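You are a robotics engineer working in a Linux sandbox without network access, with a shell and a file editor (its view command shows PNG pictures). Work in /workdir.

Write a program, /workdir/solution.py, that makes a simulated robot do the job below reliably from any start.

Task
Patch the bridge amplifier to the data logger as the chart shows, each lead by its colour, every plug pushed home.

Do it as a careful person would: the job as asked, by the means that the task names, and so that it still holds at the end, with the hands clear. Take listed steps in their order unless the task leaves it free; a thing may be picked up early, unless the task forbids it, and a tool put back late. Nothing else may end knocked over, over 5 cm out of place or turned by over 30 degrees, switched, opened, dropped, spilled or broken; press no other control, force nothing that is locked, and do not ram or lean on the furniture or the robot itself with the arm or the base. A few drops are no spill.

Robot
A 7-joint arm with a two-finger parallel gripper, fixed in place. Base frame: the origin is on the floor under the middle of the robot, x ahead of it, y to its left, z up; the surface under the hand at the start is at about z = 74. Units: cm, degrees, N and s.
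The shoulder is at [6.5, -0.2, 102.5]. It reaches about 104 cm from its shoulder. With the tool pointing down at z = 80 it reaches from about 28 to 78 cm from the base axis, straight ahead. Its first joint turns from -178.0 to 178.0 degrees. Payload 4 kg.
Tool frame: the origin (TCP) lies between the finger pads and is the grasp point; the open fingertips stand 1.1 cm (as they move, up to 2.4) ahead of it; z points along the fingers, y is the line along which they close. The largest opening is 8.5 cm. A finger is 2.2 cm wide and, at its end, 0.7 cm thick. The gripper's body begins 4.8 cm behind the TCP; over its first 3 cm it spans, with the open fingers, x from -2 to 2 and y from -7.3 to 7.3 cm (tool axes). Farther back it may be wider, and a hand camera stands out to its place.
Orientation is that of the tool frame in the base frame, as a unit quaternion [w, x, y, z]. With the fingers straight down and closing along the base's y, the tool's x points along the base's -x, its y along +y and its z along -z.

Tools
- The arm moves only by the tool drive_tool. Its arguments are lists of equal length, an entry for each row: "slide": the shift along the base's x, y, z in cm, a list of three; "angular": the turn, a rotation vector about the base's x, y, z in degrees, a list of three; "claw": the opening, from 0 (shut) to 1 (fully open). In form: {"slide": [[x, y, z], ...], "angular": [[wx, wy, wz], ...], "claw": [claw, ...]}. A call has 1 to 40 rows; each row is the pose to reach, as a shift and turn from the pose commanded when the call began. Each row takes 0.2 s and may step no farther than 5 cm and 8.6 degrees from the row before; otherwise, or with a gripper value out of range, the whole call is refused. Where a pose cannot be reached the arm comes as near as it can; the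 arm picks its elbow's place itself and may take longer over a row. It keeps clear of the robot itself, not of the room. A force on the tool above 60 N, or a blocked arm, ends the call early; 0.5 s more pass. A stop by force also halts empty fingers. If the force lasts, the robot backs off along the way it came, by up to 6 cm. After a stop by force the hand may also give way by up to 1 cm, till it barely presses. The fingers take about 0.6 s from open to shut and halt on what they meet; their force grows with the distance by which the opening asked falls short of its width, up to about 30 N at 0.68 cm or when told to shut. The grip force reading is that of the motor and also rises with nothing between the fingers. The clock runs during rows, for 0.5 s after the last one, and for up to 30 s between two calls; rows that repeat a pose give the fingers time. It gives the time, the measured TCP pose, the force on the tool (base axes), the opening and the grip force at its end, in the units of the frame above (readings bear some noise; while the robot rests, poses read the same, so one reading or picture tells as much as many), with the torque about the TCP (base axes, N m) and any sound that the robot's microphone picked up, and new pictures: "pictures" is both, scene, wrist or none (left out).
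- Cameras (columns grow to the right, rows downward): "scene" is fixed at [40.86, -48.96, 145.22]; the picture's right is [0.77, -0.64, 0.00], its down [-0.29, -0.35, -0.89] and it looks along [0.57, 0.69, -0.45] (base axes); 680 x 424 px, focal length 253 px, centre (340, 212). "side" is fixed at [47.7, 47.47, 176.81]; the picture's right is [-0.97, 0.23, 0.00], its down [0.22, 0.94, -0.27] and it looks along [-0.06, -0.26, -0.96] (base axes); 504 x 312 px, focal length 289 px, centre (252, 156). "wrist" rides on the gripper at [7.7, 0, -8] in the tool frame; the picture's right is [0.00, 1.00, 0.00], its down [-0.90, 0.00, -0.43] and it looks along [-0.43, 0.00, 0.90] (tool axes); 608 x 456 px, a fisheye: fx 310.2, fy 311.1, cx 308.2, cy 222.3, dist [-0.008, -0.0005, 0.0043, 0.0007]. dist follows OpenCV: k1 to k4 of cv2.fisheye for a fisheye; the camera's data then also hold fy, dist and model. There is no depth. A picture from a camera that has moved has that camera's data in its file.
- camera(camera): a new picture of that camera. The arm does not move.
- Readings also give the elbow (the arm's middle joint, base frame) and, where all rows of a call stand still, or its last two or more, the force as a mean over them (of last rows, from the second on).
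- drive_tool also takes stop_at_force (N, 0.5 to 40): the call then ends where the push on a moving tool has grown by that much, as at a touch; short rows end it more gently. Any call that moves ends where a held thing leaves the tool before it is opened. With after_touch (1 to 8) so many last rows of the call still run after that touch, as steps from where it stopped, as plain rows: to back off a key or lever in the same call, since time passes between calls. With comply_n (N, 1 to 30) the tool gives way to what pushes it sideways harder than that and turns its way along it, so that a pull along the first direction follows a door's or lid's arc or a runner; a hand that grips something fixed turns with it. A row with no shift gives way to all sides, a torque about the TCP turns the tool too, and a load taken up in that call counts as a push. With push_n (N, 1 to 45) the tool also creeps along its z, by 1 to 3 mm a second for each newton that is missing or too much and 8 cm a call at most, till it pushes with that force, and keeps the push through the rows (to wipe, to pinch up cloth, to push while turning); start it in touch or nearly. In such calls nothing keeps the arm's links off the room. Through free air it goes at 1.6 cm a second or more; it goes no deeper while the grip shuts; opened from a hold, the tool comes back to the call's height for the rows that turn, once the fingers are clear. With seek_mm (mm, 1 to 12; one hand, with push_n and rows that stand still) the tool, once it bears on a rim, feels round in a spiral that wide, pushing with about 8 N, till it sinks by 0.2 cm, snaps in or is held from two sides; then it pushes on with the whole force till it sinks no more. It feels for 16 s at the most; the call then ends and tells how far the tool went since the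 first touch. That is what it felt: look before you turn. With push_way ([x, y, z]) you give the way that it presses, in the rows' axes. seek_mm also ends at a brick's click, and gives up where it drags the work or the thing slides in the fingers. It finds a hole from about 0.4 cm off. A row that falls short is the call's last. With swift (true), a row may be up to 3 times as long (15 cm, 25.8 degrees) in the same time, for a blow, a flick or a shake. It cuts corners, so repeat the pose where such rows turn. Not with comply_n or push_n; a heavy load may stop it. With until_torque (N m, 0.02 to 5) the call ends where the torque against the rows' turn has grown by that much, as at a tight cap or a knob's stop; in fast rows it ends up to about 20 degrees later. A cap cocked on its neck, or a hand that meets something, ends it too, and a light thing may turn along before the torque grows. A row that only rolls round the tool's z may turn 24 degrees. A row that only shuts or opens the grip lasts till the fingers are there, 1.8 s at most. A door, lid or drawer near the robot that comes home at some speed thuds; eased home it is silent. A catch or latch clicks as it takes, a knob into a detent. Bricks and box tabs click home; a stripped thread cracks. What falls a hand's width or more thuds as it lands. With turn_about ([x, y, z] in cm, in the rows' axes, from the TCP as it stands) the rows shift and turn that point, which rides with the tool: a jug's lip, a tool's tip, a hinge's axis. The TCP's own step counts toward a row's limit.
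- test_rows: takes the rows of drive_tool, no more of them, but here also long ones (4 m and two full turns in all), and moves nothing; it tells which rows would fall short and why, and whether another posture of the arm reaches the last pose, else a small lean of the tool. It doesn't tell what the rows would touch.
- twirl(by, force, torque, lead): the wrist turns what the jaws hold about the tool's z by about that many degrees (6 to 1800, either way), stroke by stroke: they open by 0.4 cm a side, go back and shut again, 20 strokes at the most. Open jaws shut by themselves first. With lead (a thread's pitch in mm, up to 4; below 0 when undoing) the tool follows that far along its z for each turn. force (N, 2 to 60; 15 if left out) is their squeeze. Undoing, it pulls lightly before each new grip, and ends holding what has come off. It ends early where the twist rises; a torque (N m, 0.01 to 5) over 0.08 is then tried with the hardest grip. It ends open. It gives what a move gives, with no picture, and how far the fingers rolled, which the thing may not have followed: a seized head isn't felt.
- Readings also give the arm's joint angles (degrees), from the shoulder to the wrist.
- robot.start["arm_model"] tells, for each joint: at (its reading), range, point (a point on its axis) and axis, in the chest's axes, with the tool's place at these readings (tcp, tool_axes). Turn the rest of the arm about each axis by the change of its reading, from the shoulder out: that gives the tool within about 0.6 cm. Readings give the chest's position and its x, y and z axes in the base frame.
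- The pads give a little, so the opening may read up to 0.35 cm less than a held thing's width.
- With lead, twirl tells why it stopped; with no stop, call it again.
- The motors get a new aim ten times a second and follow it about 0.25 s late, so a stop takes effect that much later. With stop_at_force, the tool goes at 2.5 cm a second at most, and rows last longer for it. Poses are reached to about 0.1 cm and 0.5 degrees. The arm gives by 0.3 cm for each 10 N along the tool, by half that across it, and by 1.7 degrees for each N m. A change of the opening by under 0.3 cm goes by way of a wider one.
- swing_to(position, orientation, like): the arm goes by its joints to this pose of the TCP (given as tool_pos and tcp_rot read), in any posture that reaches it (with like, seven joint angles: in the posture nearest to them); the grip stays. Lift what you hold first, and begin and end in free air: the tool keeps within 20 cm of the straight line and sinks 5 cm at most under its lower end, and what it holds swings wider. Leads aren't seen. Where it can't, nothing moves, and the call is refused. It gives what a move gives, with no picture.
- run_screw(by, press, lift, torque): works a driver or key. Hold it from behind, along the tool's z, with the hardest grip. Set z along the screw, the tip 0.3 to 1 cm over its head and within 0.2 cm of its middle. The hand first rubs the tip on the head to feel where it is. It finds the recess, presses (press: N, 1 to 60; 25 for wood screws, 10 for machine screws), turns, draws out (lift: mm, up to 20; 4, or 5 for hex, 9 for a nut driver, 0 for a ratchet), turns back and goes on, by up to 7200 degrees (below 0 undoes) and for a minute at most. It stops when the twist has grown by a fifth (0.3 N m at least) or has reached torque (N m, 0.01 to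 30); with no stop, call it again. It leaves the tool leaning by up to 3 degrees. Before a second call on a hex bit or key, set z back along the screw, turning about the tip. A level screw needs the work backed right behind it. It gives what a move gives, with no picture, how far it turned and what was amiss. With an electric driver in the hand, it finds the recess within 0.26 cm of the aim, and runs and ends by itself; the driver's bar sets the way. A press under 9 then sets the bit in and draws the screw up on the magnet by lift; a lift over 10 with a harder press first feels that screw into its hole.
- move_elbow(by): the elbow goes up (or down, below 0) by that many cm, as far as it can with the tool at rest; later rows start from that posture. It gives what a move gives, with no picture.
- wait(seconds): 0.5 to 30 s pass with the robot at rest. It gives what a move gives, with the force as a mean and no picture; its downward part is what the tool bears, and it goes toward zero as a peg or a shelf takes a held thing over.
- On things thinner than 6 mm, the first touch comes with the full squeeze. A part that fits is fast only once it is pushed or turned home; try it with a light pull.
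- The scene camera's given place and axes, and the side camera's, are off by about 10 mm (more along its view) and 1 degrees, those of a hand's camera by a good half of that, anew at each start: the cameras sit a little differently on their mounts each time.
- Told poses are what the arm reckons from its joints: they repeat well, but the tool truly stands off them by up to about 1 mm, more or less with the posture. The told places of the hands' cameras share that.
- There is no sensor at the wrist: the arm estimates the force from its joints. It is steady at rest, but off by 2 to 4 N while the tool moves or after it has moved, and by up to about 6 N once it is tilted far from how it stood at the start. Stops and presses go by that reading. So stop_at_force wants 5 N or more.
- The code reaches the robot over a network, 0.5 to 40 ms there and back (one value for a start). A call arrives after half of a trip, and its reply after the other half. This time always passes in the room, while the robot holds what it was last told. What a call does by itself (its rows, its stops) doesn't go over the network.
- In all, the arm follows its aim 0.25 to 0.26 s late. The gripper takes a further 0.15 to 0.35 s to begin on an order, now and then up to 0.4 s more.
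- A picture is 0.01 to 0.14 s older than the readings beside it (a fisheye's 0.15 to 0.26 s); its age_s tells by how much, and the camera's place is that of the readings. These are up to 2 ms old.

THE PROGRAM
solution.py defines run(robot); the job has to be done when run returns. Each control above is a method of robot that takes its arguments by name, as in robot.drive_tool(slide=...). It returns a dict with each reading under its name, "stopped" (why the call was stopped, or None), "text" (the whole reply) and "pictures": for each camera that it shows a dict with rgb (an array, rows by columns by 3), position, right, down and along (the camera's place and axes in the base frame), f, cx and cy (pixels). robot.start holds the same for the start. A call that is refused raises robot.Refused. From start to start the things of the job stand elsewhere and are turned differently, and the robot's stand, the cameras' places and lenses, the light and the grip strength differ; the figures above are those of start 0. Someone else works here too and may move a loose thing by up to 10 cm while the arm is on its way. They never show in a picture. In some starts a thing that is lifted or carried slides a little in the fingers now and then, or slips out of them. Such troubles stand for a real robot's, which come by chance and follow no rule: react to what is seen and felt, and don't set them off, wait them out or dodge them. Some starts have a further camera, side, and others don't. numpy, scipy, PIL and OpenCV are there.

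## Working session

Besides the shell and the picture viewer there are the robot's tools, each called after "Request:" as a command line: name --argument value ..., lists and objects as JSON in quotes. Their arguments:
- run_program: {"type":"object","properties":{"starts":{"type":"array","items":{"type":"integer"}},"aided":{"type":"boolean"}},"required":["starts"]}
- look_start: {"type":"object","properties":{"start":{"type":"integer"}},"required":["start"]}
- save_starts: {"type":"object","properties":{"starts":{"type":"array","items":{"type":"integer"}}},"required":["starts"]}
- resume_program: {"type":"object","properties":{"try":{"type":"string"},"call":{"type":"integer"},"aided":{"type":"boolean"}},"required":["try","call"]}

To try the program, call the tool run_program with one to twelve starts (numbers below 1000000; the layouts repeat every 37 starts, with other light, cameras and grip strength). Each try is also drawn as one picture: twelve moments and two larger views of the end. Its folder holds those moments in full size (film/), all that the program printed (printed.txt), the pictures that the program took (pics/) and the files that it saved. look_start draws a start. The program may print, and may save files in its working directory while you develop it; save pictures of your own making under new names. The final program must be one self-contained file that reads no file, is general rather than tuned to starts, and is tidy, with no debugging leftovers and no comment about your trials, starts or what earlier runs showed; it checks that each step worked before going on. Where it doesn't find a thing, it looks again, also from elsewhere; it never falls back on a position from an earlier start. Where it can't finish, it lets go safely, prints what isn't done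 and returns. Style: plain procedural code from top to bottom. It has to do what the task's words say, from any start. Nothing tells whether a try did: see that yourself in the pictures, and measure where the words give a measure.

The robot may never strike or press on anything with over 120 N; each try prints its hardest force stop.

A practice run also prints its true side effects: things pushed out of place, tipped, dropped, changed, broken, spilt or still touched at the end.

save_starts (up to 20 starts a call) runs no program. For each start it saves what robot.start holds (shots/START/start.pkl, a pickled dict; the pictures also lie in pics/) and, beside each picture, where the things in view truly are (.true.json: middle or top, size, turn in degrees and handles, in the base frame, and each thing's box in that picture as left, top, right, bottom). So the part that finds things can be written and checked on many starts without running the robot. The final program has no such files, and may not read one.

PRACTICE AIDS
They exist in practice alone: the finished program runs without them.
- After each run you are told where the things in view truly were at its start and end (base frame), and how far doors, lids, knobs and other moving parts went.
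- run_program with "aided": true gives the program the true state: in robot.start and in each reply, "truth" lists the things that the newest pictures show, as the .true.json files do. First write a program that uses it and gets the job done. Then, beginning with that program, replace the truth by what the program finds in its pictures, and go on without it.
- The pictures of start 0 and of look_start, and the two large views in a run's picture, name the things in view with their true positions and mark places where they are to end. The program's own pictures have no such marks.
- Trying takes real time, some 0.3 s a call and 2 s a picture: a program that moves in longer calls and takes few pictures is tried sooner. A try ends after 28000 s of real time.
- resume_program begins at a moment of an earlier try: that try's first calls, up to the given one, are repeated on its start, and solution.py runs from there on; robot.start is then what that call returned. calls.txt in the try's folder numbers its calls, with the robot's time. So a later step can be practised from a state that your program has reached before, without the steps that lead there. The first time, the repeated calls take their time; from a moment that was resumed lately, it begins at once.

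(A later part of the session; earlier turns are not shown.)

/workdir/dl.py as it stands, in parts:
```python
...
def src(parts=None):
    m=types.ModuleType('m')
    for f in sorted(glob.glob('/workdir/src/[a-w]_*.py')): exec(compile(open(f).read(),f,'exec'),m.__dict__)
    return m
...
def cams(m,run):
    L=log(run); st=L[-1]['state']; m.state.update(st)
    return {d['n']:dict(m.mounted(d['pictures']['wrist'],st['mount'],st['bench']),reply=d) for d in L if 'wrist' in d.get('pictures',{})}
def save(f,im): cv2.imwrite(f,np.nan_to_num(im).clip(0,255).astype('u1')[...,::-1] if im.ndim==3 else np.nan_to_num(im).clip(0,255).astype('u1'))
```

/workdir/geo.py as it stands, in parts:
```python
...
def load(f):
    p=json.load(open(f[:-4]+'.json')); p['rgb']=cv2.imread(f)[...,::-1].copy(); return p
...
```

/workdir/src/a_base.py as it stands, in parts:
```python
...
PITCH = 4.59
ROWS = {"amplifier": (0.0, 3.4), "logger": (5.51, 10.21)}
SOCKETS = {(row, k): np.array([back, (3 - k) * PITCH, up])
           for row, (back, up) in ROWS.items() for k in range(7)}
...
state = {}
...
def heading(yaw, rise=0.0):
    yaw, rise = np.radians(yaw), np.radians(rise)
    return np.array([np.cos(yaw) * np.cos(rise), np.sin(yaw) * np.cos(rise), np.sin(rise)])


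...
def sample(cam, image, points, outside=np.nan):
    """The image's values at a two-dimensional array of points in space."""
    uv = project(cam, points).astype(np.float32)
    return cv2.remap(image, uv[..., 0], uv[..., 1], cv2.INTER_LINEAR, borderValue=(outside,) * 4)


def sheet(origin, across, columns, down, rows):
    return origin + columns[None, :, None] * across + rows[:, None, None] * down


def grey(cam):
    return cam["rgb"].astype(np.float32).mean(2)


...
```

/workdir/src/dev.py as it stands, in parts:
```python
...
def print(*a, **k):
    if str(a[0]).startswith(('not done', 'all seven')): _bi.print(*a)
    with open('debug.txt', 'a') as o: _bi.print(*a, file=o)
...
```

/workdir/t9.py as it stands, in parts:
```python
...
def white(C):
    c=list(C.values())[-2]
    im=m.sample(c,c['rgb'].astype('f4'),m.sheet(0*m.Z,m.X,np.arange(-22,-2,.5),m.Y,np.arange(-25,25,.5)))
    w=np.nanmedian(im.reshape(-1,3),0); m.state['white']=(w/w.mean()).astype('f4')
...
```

```bash
cd /workdir && cat dl.py ev.py sh.py sv.py ih2.py mk_ih.py t21.py t13.py; ls runs; ls runs/011_0 | head -20
```

```text
import os,sys,pickle,glob,numpy as np,cv2,importlib.util,types
np.set_printoptions(suppress=True,precision=2,linewidth=160)
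def src(parts=None):
    m=types.ModuleType('m')
    for f in sorted(glob.glob('/workdir/src/[a-w]_*.py')): exec(compile(open(f).read(),f,'exec'),m.__dict__)
    return m
def log(run):
    L=[]
    with open(f'/workdir/runs/{run}/log.pkl','rb') as f:
        while True:
            try: L.append(pickle.load(f))
            except EOFError: break
    return L
def cams(m,run):
    L=log(run); st=L[-1]['state']; m.state.update(st)
    return {d['n']:dict(m.mounted(d['pictures']['wrist'],st['mount'],st['bench']),reply=d) for d in L if 'wrist' in d.get('pictures',{})}
def save(f,im): cv2.imwrite(f,np.nan_to_num(im).clip(0,255).astype('u1')[...,::-1] if im.ndim==3 else np.nan_to_num(im).clip(0,255).astype('u1'))
import sys,re,glob
# compact event list of a run: ev.py RUN [from [to]]
def events(r):
    n=0; out=[]
    for s in open(f'/workdir/runs/{r}/debug.txt'):
        s=s.rstrip()
        if s.startswith('  #'):
            n=int(s.split()[0][1:]); ex=s[s.index(' ['):] if ' [' in s else ''
            for k,t in (('pop','POP'),('left the tool','LEFT'),('out of reach','REACH'),('passed its limit','FORCE'),('thud','THUD'),('blocked','BLOCK')):
                if k in ex: out[-1]+=f' {t}#{n}'
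        elif s.startswith(('job','clear')):
            w=s.replace("('amplifier', ",'A').replace("('logger', ",'L').replace('array','')
            P=[np.array(x.replace(',',' ').split(),float) for x in re.findall(r'\[([-\d., ]+)\]',w)]
            out.append(f'#{n} '+' '.join(w.split()[:3 if s[0]=="j" else 2]).rstrip(')')+' '+' '.join('(%.0f,%.0f%s,%.0f)'%(p[0],p[1],',z%.1f'%p[2] if p[2]>.8 else '',p[3]) for p in P))
        elif s.startswith('    grips'):
            g=re.search(r'\(\(([-\d.]+), ([-\d]+)\), ([\d.]+), ([\d.]+)',s)
            out[-1]+=' g:NONE' if not g else ' g' if float(g[4])<.05 else f' g{g[1]}/{g[2]}:{g[4]}'
        elif s.startswith('    held'):
            w=s.split(); out[-1]+=' h' if float(w[1])>.85 and abs(float(w[2])-1.4)<.08 else f' H{w[1]}/{w[2]}'
        elif s.startswith('    push'): out[-1]+=' SNAP' if 'snap' in s else ' m'+s.split('depth ')[1].split()[0]
        elif s.startswith('    socket'):
            if not out[-1].split()[1].startswith('insp'): out.append(f'#{n} inspect')
            if 'LOST' in s or re.search(r'\) \w+ [1-9] ',s): out[-1]+=' '+re.sub(r"[(',)]",'',' '.join(s.split()[1:4]))
        elif s.startswith('    note'): out[-1]+=' '+s[9:]
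        elif s.startswith(('not done','all seven','panels','chart')): out.append(f'#{n} '+s[:110])
    return out
import numpy as np
if __name__=='__main__':
    a=int(sys.argv[2]) if len(sys.argv)>2 else 0; b=int(sys.argv[3]) if len(sys.argv)>3 else 9999
    for r in sys.argv[1].split(','):
        print('==',r)
        print('\n'.join(e for e in events(r) if a<=int(e.split()[0][1:])<=b))
import sys,re
r,a,b=sys.argv[1],int(sys.argv[2]),int(sys.argv[3]); n=0
for s in open(f'/workdir/runs/{r}/debug.txt'):
    s=s.rstrip()
    if s.startswith('  #'):
        n=int(s.split()[0][1:])
        s=re.sub(r' drive (P )?[\d.]+s t [\d.]+',r' \1',s); s=re.sub(r' g \d+ q( -?\d+){7}','',s); s=re.sub(r'stopped in row \d+: the force on the tool changed[^\']*','touch',s)
    if a<=n<=b: print(s.strip()[:150])
from dl import *
m=src()
# sv.py RUN n1,n2,... : plan views of the surveys that end at or just before these calls
r=sys.argv[1]; C=cams(m,r)
S=[n for n,c in C.items() if abs(c['reply']['tool_pos'][2]-100)<.4 and n-1 in C and abs(C[n-1]['reply']['tool_pos'][2]-100)<.4]
if sys.argv[2].startswith('all'): sel=S[int(sys.argv[3]):int(sys.argv[4])]
else: sel=[max(k for k in S if k<=int(n)) for n in sys.argv[2].split(',')]
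out=[]; cell=.14
P=m.sheet(.7*m.Z,-m.Y,np.arange(-36,36,cell),-m.X,np.arange(-10,32,cell))
for n in sel:
    im=np.zeros(P.shape,'f4')
    for c in (C[n-1],C[n]):
        v=m.sample(c,c['rgb'].astype('f4'),P,0.0)*110/np.median(c['rgb'][:200]); k=P[...,1]*c['place'][1]>0
        im[k]=v[k]
    im=im.clip(0,255).astype('u1'); cv2.putText(im,str(n),(4,18),0,.6,(255,255,0))
    for x in (0,-10,-20,-30): cv2.line(im,(0,int((10-x)/cell)),(8,int((10-x)/cell)),(255,255,0))
    out.append(im)
n=min(3,len(out))
while len(out)%n: out.append(out[0]*0)
save(os.environ.get('O','v/a.png'),np.vstack([np.hstack(out[i:i+n]) for i in range(0,len(out),n)]))
from dl import *
m=src()
# ih2.py RUN:n ... in-hand crops
out=[]
cache={}
for a in sys.argv[1:]:
    r,ns=a.split(':')
    L=[d for d in log(r) if 'wrist' in d.get('pictures',{}) and d['grip_width']<1.9]
    for n in ns.split(','):
        d=next(d for d in L if d['n']>=int(n))
        im=d['pictures']['wrist']['rgb']; g=110/np.median(im[:200])
        im=cv2.resize((im[130:330,238:378][::-1,::-1]*g).clip(0,255).astype('u1'),None,fx=1.5,fy=1.5)
        cv2.putText(im,str(d['n']),(4,18),0,.6,(255,255,0)); out.append(im)
n=min(8,len(out))
while len(out)%n: out.append(out[0]*0)
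save('v/a.png',np.vstack([np.hstack(out[i:i+n]) for i in range(0,len(out),n)]))
from dl import *
from t13 import tr
import re
m=src(); D=[]
for r in sys.argv[1:]:
    col={}; n=0; c=None; res={}; last=None
    for s in open(f'runs/{r}/debug.txt'):
        if s.startswith('  #'): n=int(s.split()[0][1:]); col[n]=c
        elif s.startswith(('job','clear')): c=s.split()[1]
        elif s.startswith('    held'): last=n; res[n]=[]
        elif s.startswith('    push'): res[last].append('S' if 'snap' in s else s.split('depth ')[1].split()[0])
    C=cams(m,r)
    for n,cam in C.items():
        d=cam['reply']
        if n in res and 1.2<d['grip_width']<1.6:
            m.state['angles']=np.zeros(3); p,a=m.tool_pose(d)
            T=sorted(tr(d,col[n]+' plug'),key=lambda t:np.linalg.norm(t[:3]-p))
            cam=dict(cam); cam.pop('reply')
            D.append(dict(run=r,n=n,colour=col[n],cam=cam,place=p,angles=a,truth=T[0] if T and np.linalg.norm(T[0][:3]-p)<4 else None,res=res[n],white=m.state['white'],width=d['grip_width']))
    d=list(C.values())[-1]['reply']
    print(r,[(c,t[[0,2,4]].round(2).tolist()) for c in ('green','blue','yellow') for t in tr(d,c+' plug')])
pickle.dump(D,open('ih.pkl','wb')); print(len(D),sum(d['truth'] is not None for d in D))
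from dl import *
m=src(); D=pickle.load(open('ih.pkl','rb'))
X,Y,Z=np.eye(3)
EDGES=[(1.75,0.62,np.linspace(-45,45,7),0.5),(1.15,0.7,np.linspace(-55,55,9),1),(-1.15,0.7,np.linspace(-55,55,9),1),(-1.15,0.7,np.r_[115:146:10,215:246:10],0.7),(-2.15,0.27,np.linspace(-100,100,9),1)]
def fit(cam,place,angles,EDGES=EDGES,sat=.06):
    slope=cv2.Sobel(cv2.GaussianBlur(np.log(cam['rgb']+np.float32(12)),(0,0),0.8),-1,0,1,scale=1/8)
    A,P,S=np.meshgrid(np.arange(-1.6,1.61,.04),np.radians(np.arange(-24,25,1.5)),np.arange(-.2,.21,.1),indexing='ij')
    A,P,S=[v.reshape(-1,1) for v in (A,P,S)]
    f,l=m.heading(angles[0]),m.heading(angles[0]+90); mid=place+1.9*m.hand(*angles).apply(Z)
    total=0
    for al,r,th,w in EDGES:
        up,side=r*np.cos(np.radians(th)),r*np.sin(np.radians(th))
        pts=mid+(A+al*np.cos(P)-up*np.sin(P))[...,None]*f+(S+side)[...,None]*l+(al*np.sin(P)+up*np.cos(P))[...,None]*Z
        g=np.linalg.norm(m.sample(cam,slope,pts,0.0).mean(1),axis=1)
        total=total+w*g/(g+sat)
    total=total-0.002*np.abs(np.degrees(P[:,0]))
    i=total.argmax(); return A[i,0],np.degrees(P[i,0]),S[i,0],total[i]
if __name__=='__main__':
  R=[]
  for d in D:
    a,p,s,sc=fit(d['cam'],d['place'],d['angles']); d['fit']=(a,p,s,sc)
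    t=d['truth']; ta=th=tp=np.nan
    if t is not None:
        v=t[:3]-d['place']-1.9*m.hand(*d['angles']).apply(Z); ta=v@m.heading(d['angles'][0]); th=v[2]; tp=(t[4]-90)*(1 if abs(m.wrap(t[3]-d['angles'][0]))<90 else -1)
    R.append((a,p,s,sc,ta,th,tp))
    if abs(p)>5 or abs(tp)>4 or abs(a-ta)>.4 or (d['res'] and d['res']!=['S']) or sc<1.8: print(d['run'][4:],d['n'],d['colour'],'fit %.2f %.1f %.1f sc %.2f'%(a,p,s,sc),'true %.2f h %.2f p %.0f'%(ta,th,tp),' '.join(d['res'][:3]))
  R=np.array(R)
  for c in m.COLOURS:
    k=np.array([d['colour']==c for d in D]); print(c,k.sum(),'p',np.percentile(R[k,1],[10,50,90]),'a err',np.nanpercentile(R[k,0]-R[k,4],[10,50,90]),'sc',np.percentile(R[k,3],[0,10,50]))
from dl import *
import re
m=src()
def tr(d,name):
    st=d['state']; out=[]
    for t in d.get('truth',[]):
        if t['name']==name: out.append(np.r_[m.bench_axes(st['bench']).inv().apply(np.array(t['centre'])-st['bench'][:3]),m.wrap(t.get('yaw',0)-90-st['bench'][3]),t['tilt']])
    return out
if __name__=='__main__':
  for r in ('010_start0','010_start12'):
    L={d['n']:d for d in log(r)}; n=0
    for s in open(f'runs/{r}/debug.txt'):
        if s.startswith('  #'): n=int(s.split()[0][1:])
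        if s.startswith('plug'):
            col=s.split()[1]; p=np.array(re.search(r'\[(.*)\]',s).group(1).split(),float)
            T=tr(L[n],col+' plug')
            if T: print(n,col,p,min(T,key=lambda t:np.hypot(*(t-p)[:2])))
  d=L[19]; print(d['truth'][:3])
003_start0
004_start0
005_start0
006_start0
007_start1
007_start12
007_start14
007_start15
007_start16
007_start18
007_start2
007_start27
007_start28
007_start29
007_start31
007_start36
008_start16
008_start18
008_start2
008_start28
008_start29
008_start31
009_start18
009_start25
009_start28
009_start29
009_start32
009_start34
009_start35
009_start5
010_start0
010_start12
011_start0
011_start1
011_start12
011_start18
011_start25
011_start28ls: cannot access 'runs/011_0': No such file or directory
```

View /workdir/start0/pics/000_scene.png

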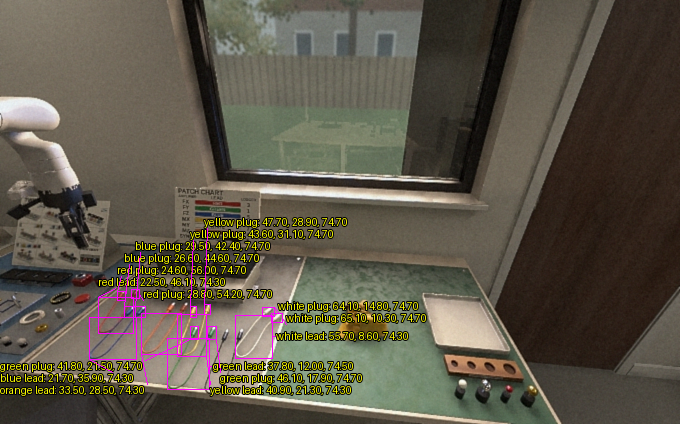

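```bash
cd /workdir && cat > t22.py <<'EOF'
from dl import *
m=src()
out=[];CH={}
for r in ['011_start0','011_start1','011_start12','011_start18','011_start25','011_start28']:
    C=cams(m,r)
    ks=[k for k in C if k<=11]
    CH[r]={k:{a:b for a,b in C[k].items() if a!='reply'} for k in ks}
    print(r,ks,[C[k]['place'].round(1).tolist() for k in ks[-3:]])
pickle.dump(CH,open('ch.pkl','wb'))
c=CH['011_start0']; ks=sorted(c)
save('v/a.png',np.hstack([c[k]['rgb'] for k in (9,10)]))
EOF
python t22.py
```

```text
011_start0 [3, 4, 5, 6, 7, 8, 9, 10, 11] [[-13.5, 0.2, 39.1], [-13.5, 8.4, 34.1], [-17.4, 14.3, 34.3]]
011_start1 [3, 4, 5, 6, 7, 8, 9, 10, 11] [[-13.1, 0.5, 38.9], [-13.1, 8.5, 34.1], [-17.3, 14.5, 33.8]]
011_start12 [3, 4, 5, 6, 7, 8, 9, 10, 11] [[-13.0, 0.6, 39.0], [-13.0, 8.5, 34.0], [-17.1, 14.5, 33.8]]
011_start18 [3, 4, 5, 6, 7, 8, 9, 10, 11] [[-12.2, 0.2, 39.1], [-12.3, 8.4, 34.3], [-16.5, 14.3, 33.4]]
011_start25 [3, 4, 5, 6, 7, 8, 9, 10, 11] [[-14.0, -0.4, 39.0], [-14.0, 7.6, 33.8], [-17.9, 13.6, 34.5]]
011_start28 [3, 4, 5, 6, 7, 8, 9, 10, 11] [[-13.0, -0.2, 39.3], [-13.0, 7.9, 34.5], [-16.9, 13.9, 34.0]]
```

View /workdir/v/a.png

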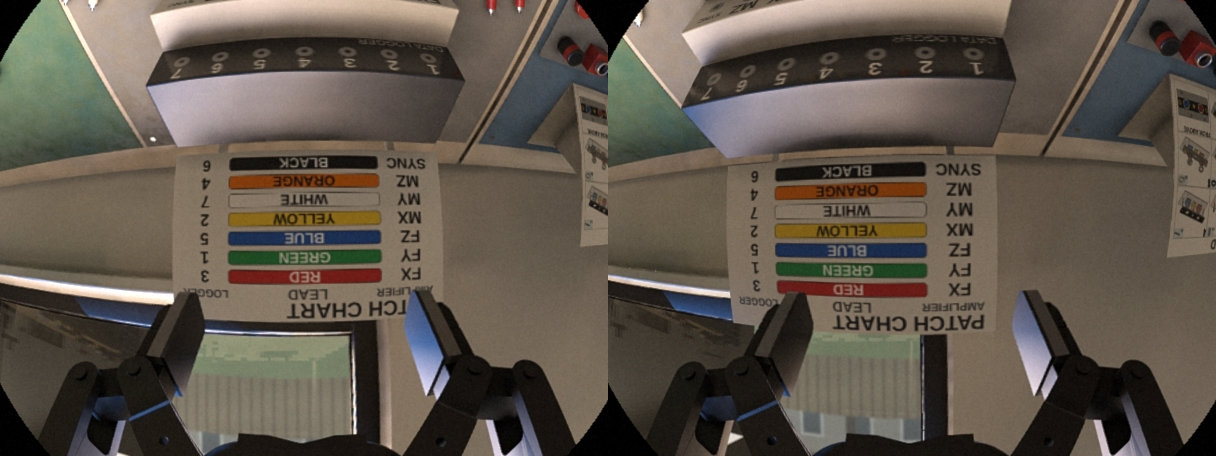

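```bash
cd /workdir && cat > t23.py <<'EOF'
from dl import *
from scipy.optimize import minimize
m=src(); CH=pickle.load(open('ch.pkl','rb')); X,Y,Z=np.eye(3)
out=[]
for r,C in CH.items():
    def rect(c,v,cell=.08):
        x0,tilt,yaw=v
        return m.sample(c,c['rgb'].astype('f4'),m.sheet(np.array([x0,0,24]),m.heading(yaw-90),np.arange(-16,16,cell),-m.heading(0,90-tilt),np.arange(-13,11,cell)),0.)
    def cost(v):
        a,b=[cv2.GaussianBlur(rect(C[k],v,.15),(0,0),1)[45:125,50:160] for k in (9,10)]
        return -np.corrcoef(a.ravel(),b.ravel())[0,1]
    best=min(([x,t,0] for x in np.arange(14,26,.5) for t in (0,5,10,15)),key=cost)
    f=minimize(cost,best,method='Nelder-Mead',options=dict(initial_simplex=np.array(best)+np.r_[[[0,0,0]],np.diag([.3,2,2])]))
    print(r,f.x.round(2),round(f.fun,3))
    im=rect(C[9],f.x); out.append(im*150/np.median(im[100:200,100:300]))
save('v/a.png',np.vstack([np.hstack(out[:3]),np.hstack(out[3:])]))
EOF
python t23.py; cat shots/0/pics/*wrist*.true.json 2>/dev/null | python -c "
import json,sys
d=json.load(sys.stdin); print([t['name'] for t in (d if isinstance(d,list) else d.get('things',d))])"; ls shots | head -50
```

```text
011_start0 [21.96 19.81  0.94] -0.989
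011_start1 [22.31 21.79  0.21] -0.989
011_start12 [22.01 20.03 -0.02] -0.994
011_start18 [21.98 21.49  0.38] -0.988
011_start25 [21.99 20.26  0.03] -0.991
011_start28 [22.15 21.25 -1.05] -0.983
['red lead', 'red plug', 'red plug', 'green lead', 'green plug', 'green plug', 'blue lead', 'blue plug', 'blue plug', 'yellow lead', 'yellow plug', 'yellow plug', 'white lead', 'white plug', 'white plug', 'orange lead']
0
1
10
11
12
13
14
15
16
17
18
19
2
20
21
22
23
24
25
26
27
28
29
3
30
31
32
33
34
35
36
4
5
6
7
8
9
```

View /workdir/v/a.png

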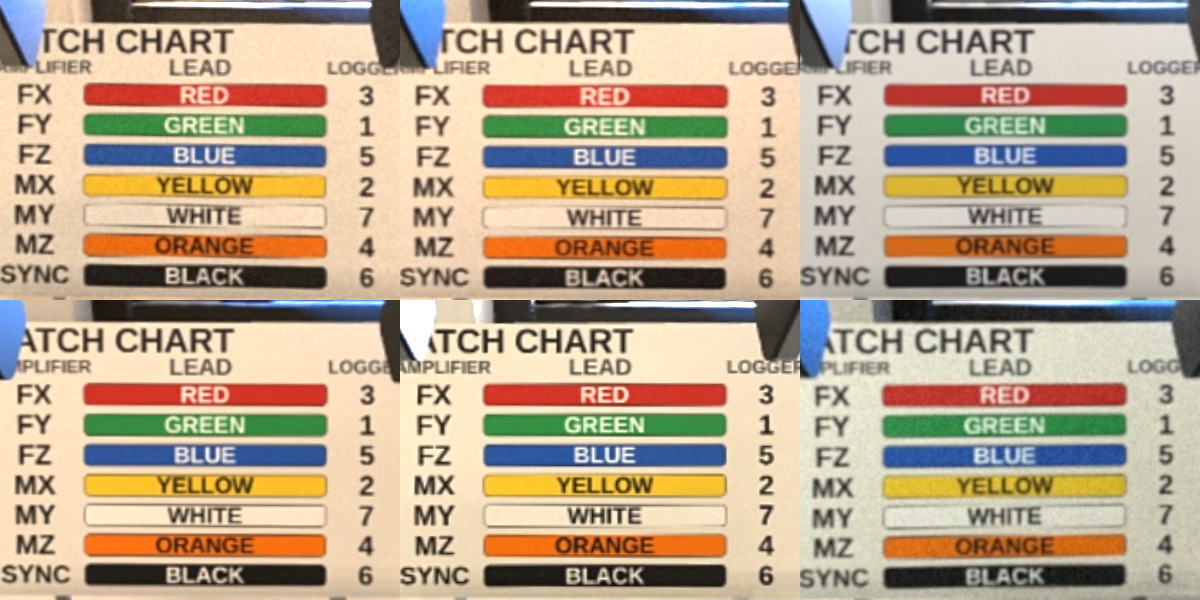

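```bash
cd /workdir && cat > t24.py <<'EOF'
from dl import *
m=src(); CH=pickle.load(open('ch.pkl','rb')); X,Y,Z=np.eye(3)
out=[]
for r in ('011_start0','011_start28'):
  C=CH[r]
  for k in (4,6,8):
    rows=[m.sample(C[k],C[k]['rgb'].astype('f4'),m.sheet(np.array([b,0,u+2.2]),-Y,np.arange(-17,17,.06),-Z,np.arange(-1.4,1.4,.06)),0.) for b,u in m.ROWS.values()]
    im=np.vstack(rows); out.append(im*150/np.median(rows[0]))
save('v/a.png',np.hstack([np.vstack(out[:3]),np.vstack(out[3:])]))
EOF
python t24.py
```

```text
(no output)
```

View /workdir/v/a.png

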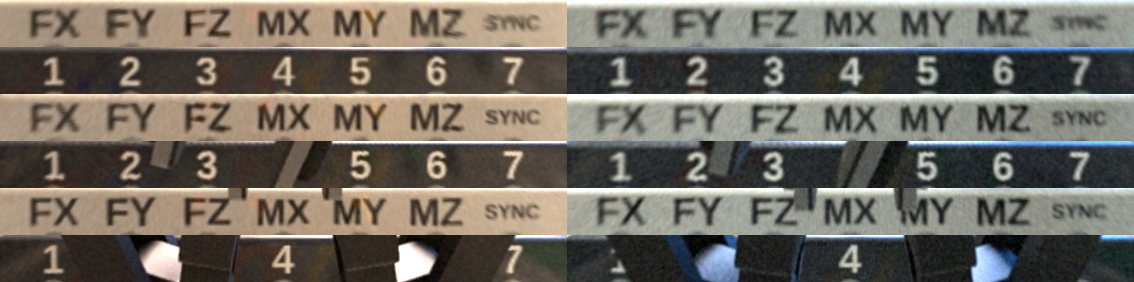

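```bash
cd /workdir && cat > src/b_reading.py <<'EOF'


# ---------------------------------------------------------------- the chart

# The card behind the logger: a point on it, the way down it, and how far apart its rows are.
CARD, CARD_DOWN, LINE = np.array([22.05, 0.0, 24.0]), -heading(0, 70), 2.4
# The colour of each lead's bar, as a share of the card's white.
BAR_COLOURS = {"red": (0.85, 0.2, 0.2), "orange": (1.0, 0.5, 0.15), "yellow": (0.95, 0.85, 0.25), "green": (0.2, 0.62, 0.33),
               "blue": (0.2, 0.38, 0.8), "white": (1.0, 1.0, 1.0), "black": (0.15, 0.15, 0.15)}


def lettering(cam, middle, down, width, height, ink):
    """The writing in that window, cut to its own size and scaled for comparing; `ink` is 1 if light, -1 if dark."""
    window = sheet(middle, -Y, np.arange(-width / 2, width / 2, 0.04), down, np.arange(-height / 2, height / 2, 0.04))
    patch = cv2.GaussianBlur(ink * sample(cam, grey(cam), window, 0.0), (0, 0), 1.0)
    patch = (patch - np.percentile(patch, 30)) / (np.percentile(patch, 99) - np.percentile(patch, 30) + 1e-6)
    _, blobs, stats, _ = cv2.connectedComponentsWithStats(np.uint8(patch > 0.45))
    letters = [k for k in np.flatnonzero(stats[:, cv2.CC_STAT_AREA] > 40) if k and k in blobs[len(blobs) // 2]]
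    x, y, w, h = cv2.boundingRect(np.uint8(np.isin(blobs, letters) | (not letters)))
    patch = cv2.GaussianBlur(cv2.resize(patch[y:y + h, x:x + w], (48, 24), interpolation=cv2.INTER_AREA), (0, 0), 1.2).ravel()
    return (patch - patch.mean()) / (np.linalg.norm(patch - patch.mean()) + 1e-6)


def read_chart(cam, panels):
    """For each colour its two sockets, by matching the chart's writing to the panels'; None if in doubt."""
    cell, across, down = 0.08, np.arange(-17, 17, 0.08), np.arange(-12, 15, 0.08)
    card = sample(cam, cam["rgb"].astype(np.float32), sheet(CARD, -Y, across, CARD_DOWN, down), 0.0)
    v, u = np.mgrid[-3.6 * LINE:3.6 * LINE:cell, -11:11:cell]
    bars = (np.abs(u) < 9.7) & (np.abs(v) < 3.5 * LINE) & (np.abs((v + LINE / 2) % LINE - LINE / 2) < 0.9)
    _, _, _, (j, i) = cv2.minMaxLoc(cv2.matchTemplate(card.min(2), np.float32(~bars), cv2.TM_CCOEFF_NORMED))
    lines = [CARD - (across[j] + 11) * Y + (down[i] + (k + 0.6) * LINE) * CARD_DOWN for k in range(7)]

    def tint(line, spots):
        points = sheet(line, Y, np.array(spots), CARD_DOWN, np.arange(-0.4, 0.5, 0.1))
        return np.median(sample(cam, cam["rgb"].astype(np.float32), points, 0.0), (0, 1)) + 1

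    tints = np.array([tint(line, [-8, -7, -6, 6, 7, 8]) / tint(line, [-11.5, -11, -10.5, 10.3]) for line in lines])
    matches = [1 - np.linalg.norm(tints[:, None] - list(BAR_COLOURS.values()), axis=2)]
    for row, offset, width, ink in (("amplifier", 13.75, 7.0, -1), ("logger", -12.9, 4.0, 1)):
        written = [lettering(cam, line + offset * Y, CARD_DOWN, width, LINE, -1) for line in lines]
        labels = [lettering(panels, SOCKETS[row, k] + 2.2 * Z, -Z, PITCH, 2.2, ink) for k in range(7)]
        matches.append(np.inner(written, labels))
    picks = [linear_sum_assignment(match, maximize=True)[1] for match in matches]
    state["raw"] = matches, picks, tints, lines  #dev
    if min(match[range(7), pick].min() for match, pick in zip(matches, picks)) < 0.6:
        return None
    return {list(BAR_COLOURS)[colour]: (("amplifier", int(a)), ("logger", int(b))) for colour, a, b in zip(*picks)}
EOF
cat > t25.py <<'EOF'
from dl import *
m=src(); CH=pickle.load(open('ch.pkl','rb'))
for r,C in CH.items():
  for k in (9,10):
    ch=m.read_chart(C[k],C[4]); M,P,T,L=m.state['raw']
    print(r,k,ch and ' '.join(f'{c[:3]}{a[1]}{b[1]+1}' for c,(a,b) in ch.items()),L[0].round(2),[(round(float(x[range(7),p].min()),2),round(float(min(x[i,p[i]]+x[j,p[j]]-x[i,p[j]]-x[j,p[i]] for i in range(7) for j in range(i))),2)) for x,p in zip(M,P)])
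print(T)
EOF
python t25.py
```

```text
011_start0 9 red03 gre11 blu25 yel32 whi47 ora54 bla66 [23.88 -0.32 29.04] [(0.92, 0.59), (0.67, 0.38), (0.91, 0.52)]
011_start0 10 red03 gre11 blu25 yel32 whi47 ora54 bla66 [23.88 -0.32 29.04] [(0.91, 0.55), (0.62, 0.38), (0.9, 0.35)]
011_start1 9 None [23.88 -0.32 29.04] [(0.87, 0.57), (0.59, 0.41), (0.89, 0.62)]
011_start1 10 None [23.86 -0.4  28.96] [(0.89, 0.52), (0.55, 0.45), (0.88, 0.49)]
011_start12 9 red03 gre11 blu25 yel32 whi47 ora54 bla66 [23.88 -0.4  29.04] [(0.89, 0.59), (0.67, 0.42), (0.9, 0.49)]
011_start12 10 red03 gre11 blu25 yel32 whi47 ora54 bla66 [23.88 -0.4  29.04] [(0.89, 0.55), (0.64, 0.43), (0.86, 0.46)]
011_start18 9 red03 gre11 blu25 yel32 whi47 ora54 bla66 [23.88 -0.4  29.04] [(0.85, 0.59), (0.73, 0.48), (0.92, 0.46)]
011_start18 10 red03 gre11 blu25 yel32 whi47 ora54 bla66 [23.88 -0.4  29.04] [(0.88, 0.56), (0.68, 0.46), (0.91, 0.4)]
011_start25 9 red03 gre11 blu25 yel32 whi47 ora54 bla66 [23.88 -0.4  29.04] [(0.9, 0.59), (0.72, 0.44), (0.86, 0.43)]
011_start25 10 red03 gre11 blu25 yel32 whi47 ora54 bla66 [23.88 -0.4  29.04] [(0.92, 0.56), (0.69, 0.46), (0.89, 0.4)]
011_start28 9 red03 gre11 blu25 yel32 whi47 ora54 bla66 [23.88 -0.4  29.04] [(0.85, 0.56), (0.66, 0.38), (0.86, 0.51)]
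011_start28 10 None [23.88 -0.4  29.04] [(0.85, 0.51), (0.59, 0.39), (0.88, 0.48)]
[[0.79 0.3  0.29]
 [0.23 0.66 0.38]
 [0.21 0.41 0.84]
 [1.06 0.91 0.27]
 [1.07 1.09 1.11]
 [1.05 0.53 0.14]
 [0.17 0.17 0.18]]
```

```bash
cd /workdir && sed -i 's/if min(match\[range(7), pick\].min() for match, pick in zip(matches, picks)) < 0.6:/if min(match[range(7), pick].mean() for match, pick in zip(matches, picks)) < 0.7:/' src/b_reading.py && python t25.py | cut -c1-70 | head -12 | awk '{print $3}' | sort | uniq -c; python ev.py 011_start0,011_start18,011_start25,011_start28 0 520 | cut -c1-150
```

```text
     12 red03
== 011_start0
#8 panels: 60 sightings of sockets, error 0.13 px
#14 clear yellow (-5,-6,17) g
#28 clear orange (-5,2,6) g
#42 clear blue (-8,16,6) g
#56 clear orange (-12,9,-10) g
#72 job white A4 (-3,-28,z1.1,-32) (-5,-32,-30) g H0.83/1.39
#87 job green A1 (-16,-8,20) (-14,-13,13) g-2.8/0:0.71 h h SNAP
#104 job green L0 (-16,-9,-73) g1.5/12:0.43 h h SNAP
#121 job red A0 (-0,25,19) (-2,29,17) g h h SNAP
#137 job red L2 (-11,23,43) g-0.2/0:0.16 h h SNAP
#153 job blue A2 (-16,15,-19) (-12,19,-20) g h h SNAP
#169 job blue L4 (-11,18,59) g1.5/0:0.21 h h SNAP
#186 job black A6 (-14,-18,9) (-14,-22,9) g h h SNAP
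#202 job black L5 (-4,-25,-31) g h h SNAP
#218 job white A4 (-18,-28,7) (-14,-32,11)
#223 job yellow A3 (-16,0,-34) (-8,7,z0.9,3) g-2.8/0:1.21
#238 job yellow A3 (-18,5,-13) (-15,16,42) g-2.8/0:1.15 h h SNAP
#255 job yellow L1 (-13,16,100) g1.5/0:0.33 h h SNAP
#272 job orange A5 (-14,5,3) (-16,10,-2) g h h SNAP
#288 job orange L3 (-14,8,79) g4.2/12:0.97 h h SNAP
#305 job white A4 (-18,-28,7) (5,23,76)
#310 job white A4 (-18,-28,7) (5,23,76) g H0.81/1.39
#325 job white A4 (-17,-25,1) (-23,-33,16) g H0.81/1.39
#340 job white A4 (-17,-26,-2) (-16,-31,-3) g H0.83/1.39
#355 job white A4 (-17,-23,7) (5,23,76) g-0.8/-12:0.2 H0.75/1.39
#370 job white A4 (-17,-25,2) (-15,-27,-26) g2.8/12:0.53 H0.83/1.39
#386 job white A4 (-17,-22,2) (-16,-27,-39) g h H0.58/1.39
#403 job white A4 (-24,-20,62) (5,23,76) g1.5/0:0.22 H0.67/1.39
#419 job white A4 (-17,-20,4) (-16,-25,-43) g H0.81/1.39
#434 job white A4 (-15,-18,z1.0,4) (-15,-25,-48) g H0.83/1.39
#449 job white A4 (-17,-25,-2) (5,23,76) g-1.6/-12:0.25 H0.81/1.39
#465 job white A4 (-20,-20,35) (-17,-25,-7) g H0.58/1.36
#480 job white A4 (-17,-21,2) (-16,-24,-35) g1.5/-24:0.45
#489 job white A4 (-17,-21,1) (-16,-24,-34) g1.5/-12:0.29 H0.81/1.39
#505 job white A4 (-16,-19,2) (-15,-24,-40) g-1.6/-12:0.25 H0.83/1.39
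== 011_start18
#8 panels: 57 sightings of sockets, error 0.10 px
#14 clear green (-7,-6,-11) g
#28 clear green (-13,-13,6) g
#42 clear red (-8,16,13) g
#56 clear orange (-10,8,10) g
#72 job green A1 (-16,-5,11) (-17,-13,0) g h h SNAP
#88 job green L0 (-18,-5,-87) g1.5/0:0.28 h h SNAP
#105 job red A0 (-15,15,-16) (-9,21,11) g-0.8/0:0.23 h h SNAP
#121 job red L2 (-7,20,24) g-0.8/0:0.19 h h SNAP
#137 job blue A2 (2,27,26) g h h SNAP
#153 job blue L4 (-16,16,132) g-0.2/0:0.09 h h SNAP
#169 job black A6 (-14,-17,24) (-12,-21,24) g h h SNAP
#185 job black L5 (-9,-24,-42) g-2.8/0:0.47 h h SNAP
#202 job white A4 (-6,-27,-24) (-8,-31,-20) g H0.69/1.41
#217 job white A4 (-17,-25,8) (-15,-34,177) g H0.75/1.41
#232 job yellow A3 (-15,-1,-30) (-14,5,23) g-0.2/0:0.07
#246 job yellow A3 (-18,3,-40) (-16,16,25) g0.4/-24:0.52
#255 job white A4 (-17,-24,2) g-1.6/-12:0.25 H0.58/1.41
#271 job orange A5 (-18,5,-16) (-15,12,-12) g-2.8/-12:1.19 H0.89/0.55
#287 job yellow A3 (-16,3,-43) (-15,15,31) g h H0.67/1.36
#304 job white A4 (-17,-25,0) (-16,-32,-10) g1.5/12:0.25 H0.69/1.41
#320 job orange A5 (-17,8,-1) (-16,10,-13) g-1.6/12:0.51 h h SNAP
#337 job orange L3 (-15,10,57) g-4.0/0:1.29 H0.42/0.55
#353 job orange L3 (-16,11,83) g-2.8/-12:0.52 h h SNAP
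#370 job yellow A3 (-9,0,-2) (-11,-6,-25) g-4.0/0:0.87 h h SNAP
#387 job yellow L1 (-5,-7,-37) g-0.8/0:0.84 h h SNAP
#403 job white A4 (-17,-25,1) (-16,-31,-8) g-2.8/0:0.55 H0.64/1.41
#419 job white A4 (-17,-24,0) (-15,-31,-8) g H0.67/1.41
#434 job white A4 (-16,-24,5) (-17,-29,-1) g-0.2/0:0.3 H0.69/1.36
#449 job white A4 (-17,-24,1) (-15,-30,-1) g2.8/24:0.55
#458 job white A4 (-17,-24,2) (-15,-30,-1) g H0.75/1.41
#473 job white A4 (-16,-14,21) (-16,-29,-21) g H0.78/1.36
#488 job white A4 (-17,-14,7) (-17,-27,-30) g-1.6/-12:0.25 H0.58/1.41
#504 job white A4 (-17,-14,5) (-18,-27,-30) g H0.69/1.41
#519 job white A4 (-16,-14,22) (-17,-27,-9) g-2.8/12:0.35 H0.75/1.41
== 011_start25
#8 panels: 59 sightings of sockets, error 0.10 px
#14 clear green (-6,-11,3) g
#28 clear red (-11,17,-8) g
#42 clear yellow (-12,2,-4) g
#56 clear orange (-8,7,5) g
#70 clear orange (-12,13,-14) g
#86 job green A1 (-15,-7,-14) (-16,-11,-11) g h h SNAP
#102 job green L0 (-20,-7,-98) g-1.6/0:0.44 h h SNAP
#119 job yellow A3 (-16,-1,5) (-17,2,-1) g
#133 job yellow A3 (-15,-2,-14) (-16,10,15) g h h SNAP
#149 job yellow L1 (-14,10,z1.2,70) g1.5/-12:0.51 h
#165 job yellow L1 (-17,10,z0.9,37) g-0.2/0:0.43 h h SNAP
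#181 job orange A5 (-16,6,-3) (-17,13,2) g h h SNAP
#197 job orange L3 (-17,6,82) g-2.8/-12:0.74 h h SNAP
#214 job black A6 (-13,-18,-21) (-15,-22,-21) g h h SNAP
#230 job black L5 (-12,-22,-58) g-0.8/0:0.15 h h SNAP
#246 job white A4 (-0,-29,-38) (-3,-33,-39) g h H0.61/1.4
#263 job red A0 (-16,16,-14) (-14,21,-13) g h h SNAP
#279 job red L2 (-9,23,44) g-2.8/0:0.32 h h SNAP
#296 job blue A2 (-6,26,6) (-7,30,6) g h h SNAP
#312 job blue L4 (-11,17,64) g1.5/12:0.3 h h SNAP
#329 job white A4 (-19,-27,31) (-17,-29,-5) g-0.2/0:0.08
#338 job white A4 (-19,-27,30) (-17,-30,-5) g h H0.67/1.4
#355 job white A4 (-17,-20,6) (-17,-24,15) g H0.81/1.4
#370 job white A4 (-17,-17,0) (-16,-23,-8) g H0.78/1.4
#385 job white A4 (-17,-19,-1) (-16,-23,2) g H0.83/1.36
#400 job white A4 (-16,-19,z1.0,0) (-17,-25,-6) g-1.6/-12:0.25 h H0.56/1.4
#418 job white A4 (-17,-19,0) (-14,-24,5) g1.5/12:0.25 H0.56/1.36
#434 job white A4 (-17,-21,1) (-14,-24,15) g H0.75/1.4
#449 job white A4 (-15,-20,z0.9,-1) (-17,-26,-8) g H0.81/1.4
#464 job white A4 (-17,-20,12) (-12,-30,-11) g-2.8/-24:0.55
#473 job white A4 (-17,-20,13) (-12,-30,-11) g h H0.61/1.4
#490 job white A4 (-17,-18,z0.9,7) (-17,-27,-10) g2.8/0:0.55 H0.69/1.4
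#506 job white A4 (-17,-21,0) (-16,-28,-12) g-1.6/-12:0.25 h H0.5/1.36
== 011_start28
#8 panels: 59 sightings of sockets, error 0.19 px
#14 clear yellow (-8,-2,21) g
#28 clear green (-10,-8,2) g
#42 clear green (-12,-12,8) g
#56 clear orange (-7,14,-22) g
#72 job green A1 (-16,-6,14) (-17,-12,5) g h h SNAP
#88 job green L0 (-21,-10,-94) g-0.2/0:0.16 h h SNAP
#104 job white A4 (-1,-24,z1.0,21) (1,-28,z1.0,22) g H0.5/1.4
#119 job blue A2 (3,28,27) g h h SNAP
#135 job blue L4 (-12,22,84) g1.5/0:0.28 h h SNAP
#152 job black A6 (-25,-1,98) g-4.0/0:0.45 H1.0/0.6
#168 job white A4 (-17,-22,8) (-15,-25,19) g-0.2/0:0.05 H0.83/1.4
#183 job red A0 (-19,14,-28) (-19,19,12) g0.4/0:0.25 h h m0.29 m0.26 m0.66 m0.28 m0.70 m0.27 m0.29
#221 job yellow A3 (-15,1,-10) (-16,5,33) g
#235 job yellow A3 (-16,8,-22) (-16,13,16) g h h SNAP
#251 job yellow L1 (-15,12,102) g1.5/0:0.33 h h SNAP
#268 job orange A5 (-14,20,27) (-22,21,119) g h h SNAP
#284 job orange L3 (-20,13,z1.1,83) g1.5/-12:2.33 h h m2.00 m2.00 m2.00 m2.00 m2.00 m2.00 m2.00
#323 job orange L3 (-15,6,z1.0,37) g1.5/-12:0.97 h h m0.93 m0.86 m0.35 m0.33 m0.31 m0.79 m0.32
#362 job orange L3 (-21,7,30) g h h SNAP
#378 job red A0 (-15,6,104) (-11,-6,z4.1,-67) g2.8/12:1.21
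#387 job black A6 (-17,-3,6) (-19,2,53) g h h SNAP
#403 job black L5 (-14,-7,114) g-0.2/0:0.16 h h m-0.04 m-0.04 SNAP
#425 job red A0 (-15,6,106) (-16,5,124) g4.2/-24:1.44
#440 job red A0 (-20,-4,46) (-26,-7,-168) g-0.2/24:0.3 h
#455 job white A4 (-17,-21,1) (-16,-24,9) g H0.83/1.4
#470 job white A4 (-16,-21,-0) (-17,-25,2) g h H0.64/1.4
#487 job red A0 (-18,-11,-27) (4,43,144) g2.8/0:0.91 H0.67/1.47
#503 job red A0 (-19,-8,-136) (-0,-9,-4)
#508 job white A4 (-16,-19,2) (-15,-22,14) g-0.2/0:0.07
#517 job red A0 (-2,-9,z3.5,-4) (4,43,133)
```

```bash
cd /workdir && time python t21.py | grep -v white | cut -c1-100 | head -70; python ih2.py 011_start0:78,311,361,392,395,471 011_start18:208,261,310,409 011_start25:252,255,344,406,409,424
```

```text
start0 147 red fit 0.52 16.5 0.0 sc 3.00 true 0.28 h -0.11 p -4 S
start0 178 blue fit 0.52 12.0 -0.1 sc 2.60 true 0.42 h 0.12 p 1 
start0 180 blue fit 0.52 9.0 0.0 sc 2.83 true 0.46 h 0.11 p 1 S
start1 97 green fit 0.20 -9.0 0.0 sc 2.71 true 0.36 h 0.02 p -11 
start1 113 green fit 0.24 -7.5 0.0 sc 2.83 true 0.41 h -0.07 p -9 
start1 175 yellow fit 0.28 -6.0 0.0 sc 2.65 true 0.50 h -0.03 p -8 
start1 190 yellow fit 0.20 -6.0 0.0 sc 2.84 true 0.58 h -0.18 p -5 
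start1 206 yellow fit 0.32 -6.0 0.0 sc 2.88 true 0.46 h 0.02 p -6 
start1 208 yellow fit 0.40 6.0 0.0 sc 2.97 true 0.44 h 0.01 p -6 S
start1 335 blue fit 0.88 1.5 0.0 sc 2.86 true 1.30 h 0.01 p 1 
start1 387 red fit 0.28 -24.0 -0.2 sc 2.19 true 1.80 h 0.39 p 19 0.81 0.89 0.89
start1 453 red fit 0.28 6.0 0.0 sc 2.75 true 0.61 h 0.08 p 0 S
start12 179 orange fit 0.40 6.0 -0.1 sc 2.88 true nan h nan p nan S
start12 212 blue fit 0.72 15.0 -0.1 sc 2.89 true 0.51 h 0.04 p -4 S
start12 258 red fit 0.36 6.0 -0.1 sc 2.76 true 0.45 h 0.10 p 0 
start12 260 red fit 0.36 6.0 -0.1 sc 2.97 true 0.45 h 0.11 p 0 S
start12 276 black fit 0.36 6.0 -0.1 sc 3.14 true nan h nan p nan S
start12 292 black fit -0.44 3.0 -0.1 sc 3.35 true nan h nan p nan 0.88 0.90 0.89
start12 389 black fit 0.88 -19.5 -0.2 sc 2.99 true nan h nan p nan 
start12 391 black fit 1.36 -13.5 -0.2 sc 2.90 true nan h nan p nan 
start18 297 yellow fit 1.00 -12.0 0.2 sc 2.87 true 0.52 h 0.01 p -0 
start25 158 yellow fit 0.24 -9.0 -0.2 sc 2.73 true 0.51 h -0.13 p -9 
start25 208 orange fit 0.48 7.5 -0.1 sc 2.83 true nan h nan p nan S
start25 290 red fit 0.40 6.0 -0.1 sc 2.95 true 0.52 h -0.00 p 0 S
start25 323 blue fit 0.60 18.0 -0.1 sc 2.88 true 0.54 h -0.12 p 0 S
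start28 98 green fit 0.04 10.5 -0.2 sc 2.91 true 0.32 h -0.09 p 2 S
start28 144 blue fit 0.32 3.0 -0.1 sc 2.67 true 0.76 h -0.06 p 1 
start28 191 red fit -0.32 7.5 -0.2 sc 2.92 true -0.26 h 0.12 p -7 
start28 193 red fit -0.40 15.0 -0.2 sc 3.12 true -0.20 h 0.12 p -7 0.29 0.26 0.66
start28 260 yellow fit 1.12 -12.0 0.0 sc 2.43 true 0.66 h -0.03 p 0 
start28 293 orange fit -1.04 12.0 -0.1 sc 3.02 true nan h nan p nan 
start28 295 orange fit -0.96 13.5 -0.2 sc 3.06 true nan h nan p nan 2.00 2.00 2.00
start28 332 orange fit 0.24 -7.5 -0.2 sc 2.68 true nan h nan p nan 
start28 334 orange fit 0.24 -3.0 -0.2 sc 3.03 true nan h nan p nan 0.93 0.86 0.35
start28 411 black fit 0.40 6.0 0.0 sc 2.95 true nan h nan p nan 
start28 413 black fit 0.48 10.5 -0.2 sc 3.13 true nan h nan p nan -0.04 -0.04 S
start28 448 red fit 0.32 -10.5 0.0 sc 2.64 true 0.36 h -0.11 p -9 
start28 496 red fit -1.60 24.0 -0.2 sc 2.06 true -1.94 h 0.01 p 0 
start28 639 orange fit 0.48 -7.5 0.2 sc 1.91 true nan h nan p nan 
start28 667 orange fit -0.88 -10.5 -0.2 sc 2.72 true nan h nan p nan 
start28 669 orange fit -0.80 -9.0 -0.2 sc 2.61 true nan h nan p nan 2.00 2.00 2.00
start28 780 orange fit 1.36 -16.5 -0.1 sc 2.61 true nan h nan p nan 
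start28 782 orange fit 1.20 16.5 0.2 sc 2.46 true nan h nan p nan 2.00 2.00 2.00
red 25 p [ 0.  3. 12.] a err [-0.34 -0.09  0.06] sc [2.06 2.6  2.88]
orange 35 p [-7.5  1.5  6.9] a err [nan nan nan] sc [1.91 2.53 2.76]
yellow 29 p [-6.6  0.   1.8] a err [-0.27 -0.13  0.04] sc [2.43 2.56 2.75]
green 26 p [-1.5   1.5   3.75] a err [-0.28 -0.15 -0.02] sc [2.67 2.72 2.84]
blue 24 p [-1.5  1.5 11.1] a err [-0.36 -0.16  0.07] sc [2.47 2.54 2.7 ]
black 30 p [0.   1.5  4.65] a err [nan nan nan] sc [2.9  2.96 3.13]
numpy/lib/_nanfunctions_impl.py:1406: RuntimeWarning: All-NaN slice encountered
  return _nanquantile_unchecked(

real	0m30.919s
user	0m28.236s
sys	0m3.966s
```

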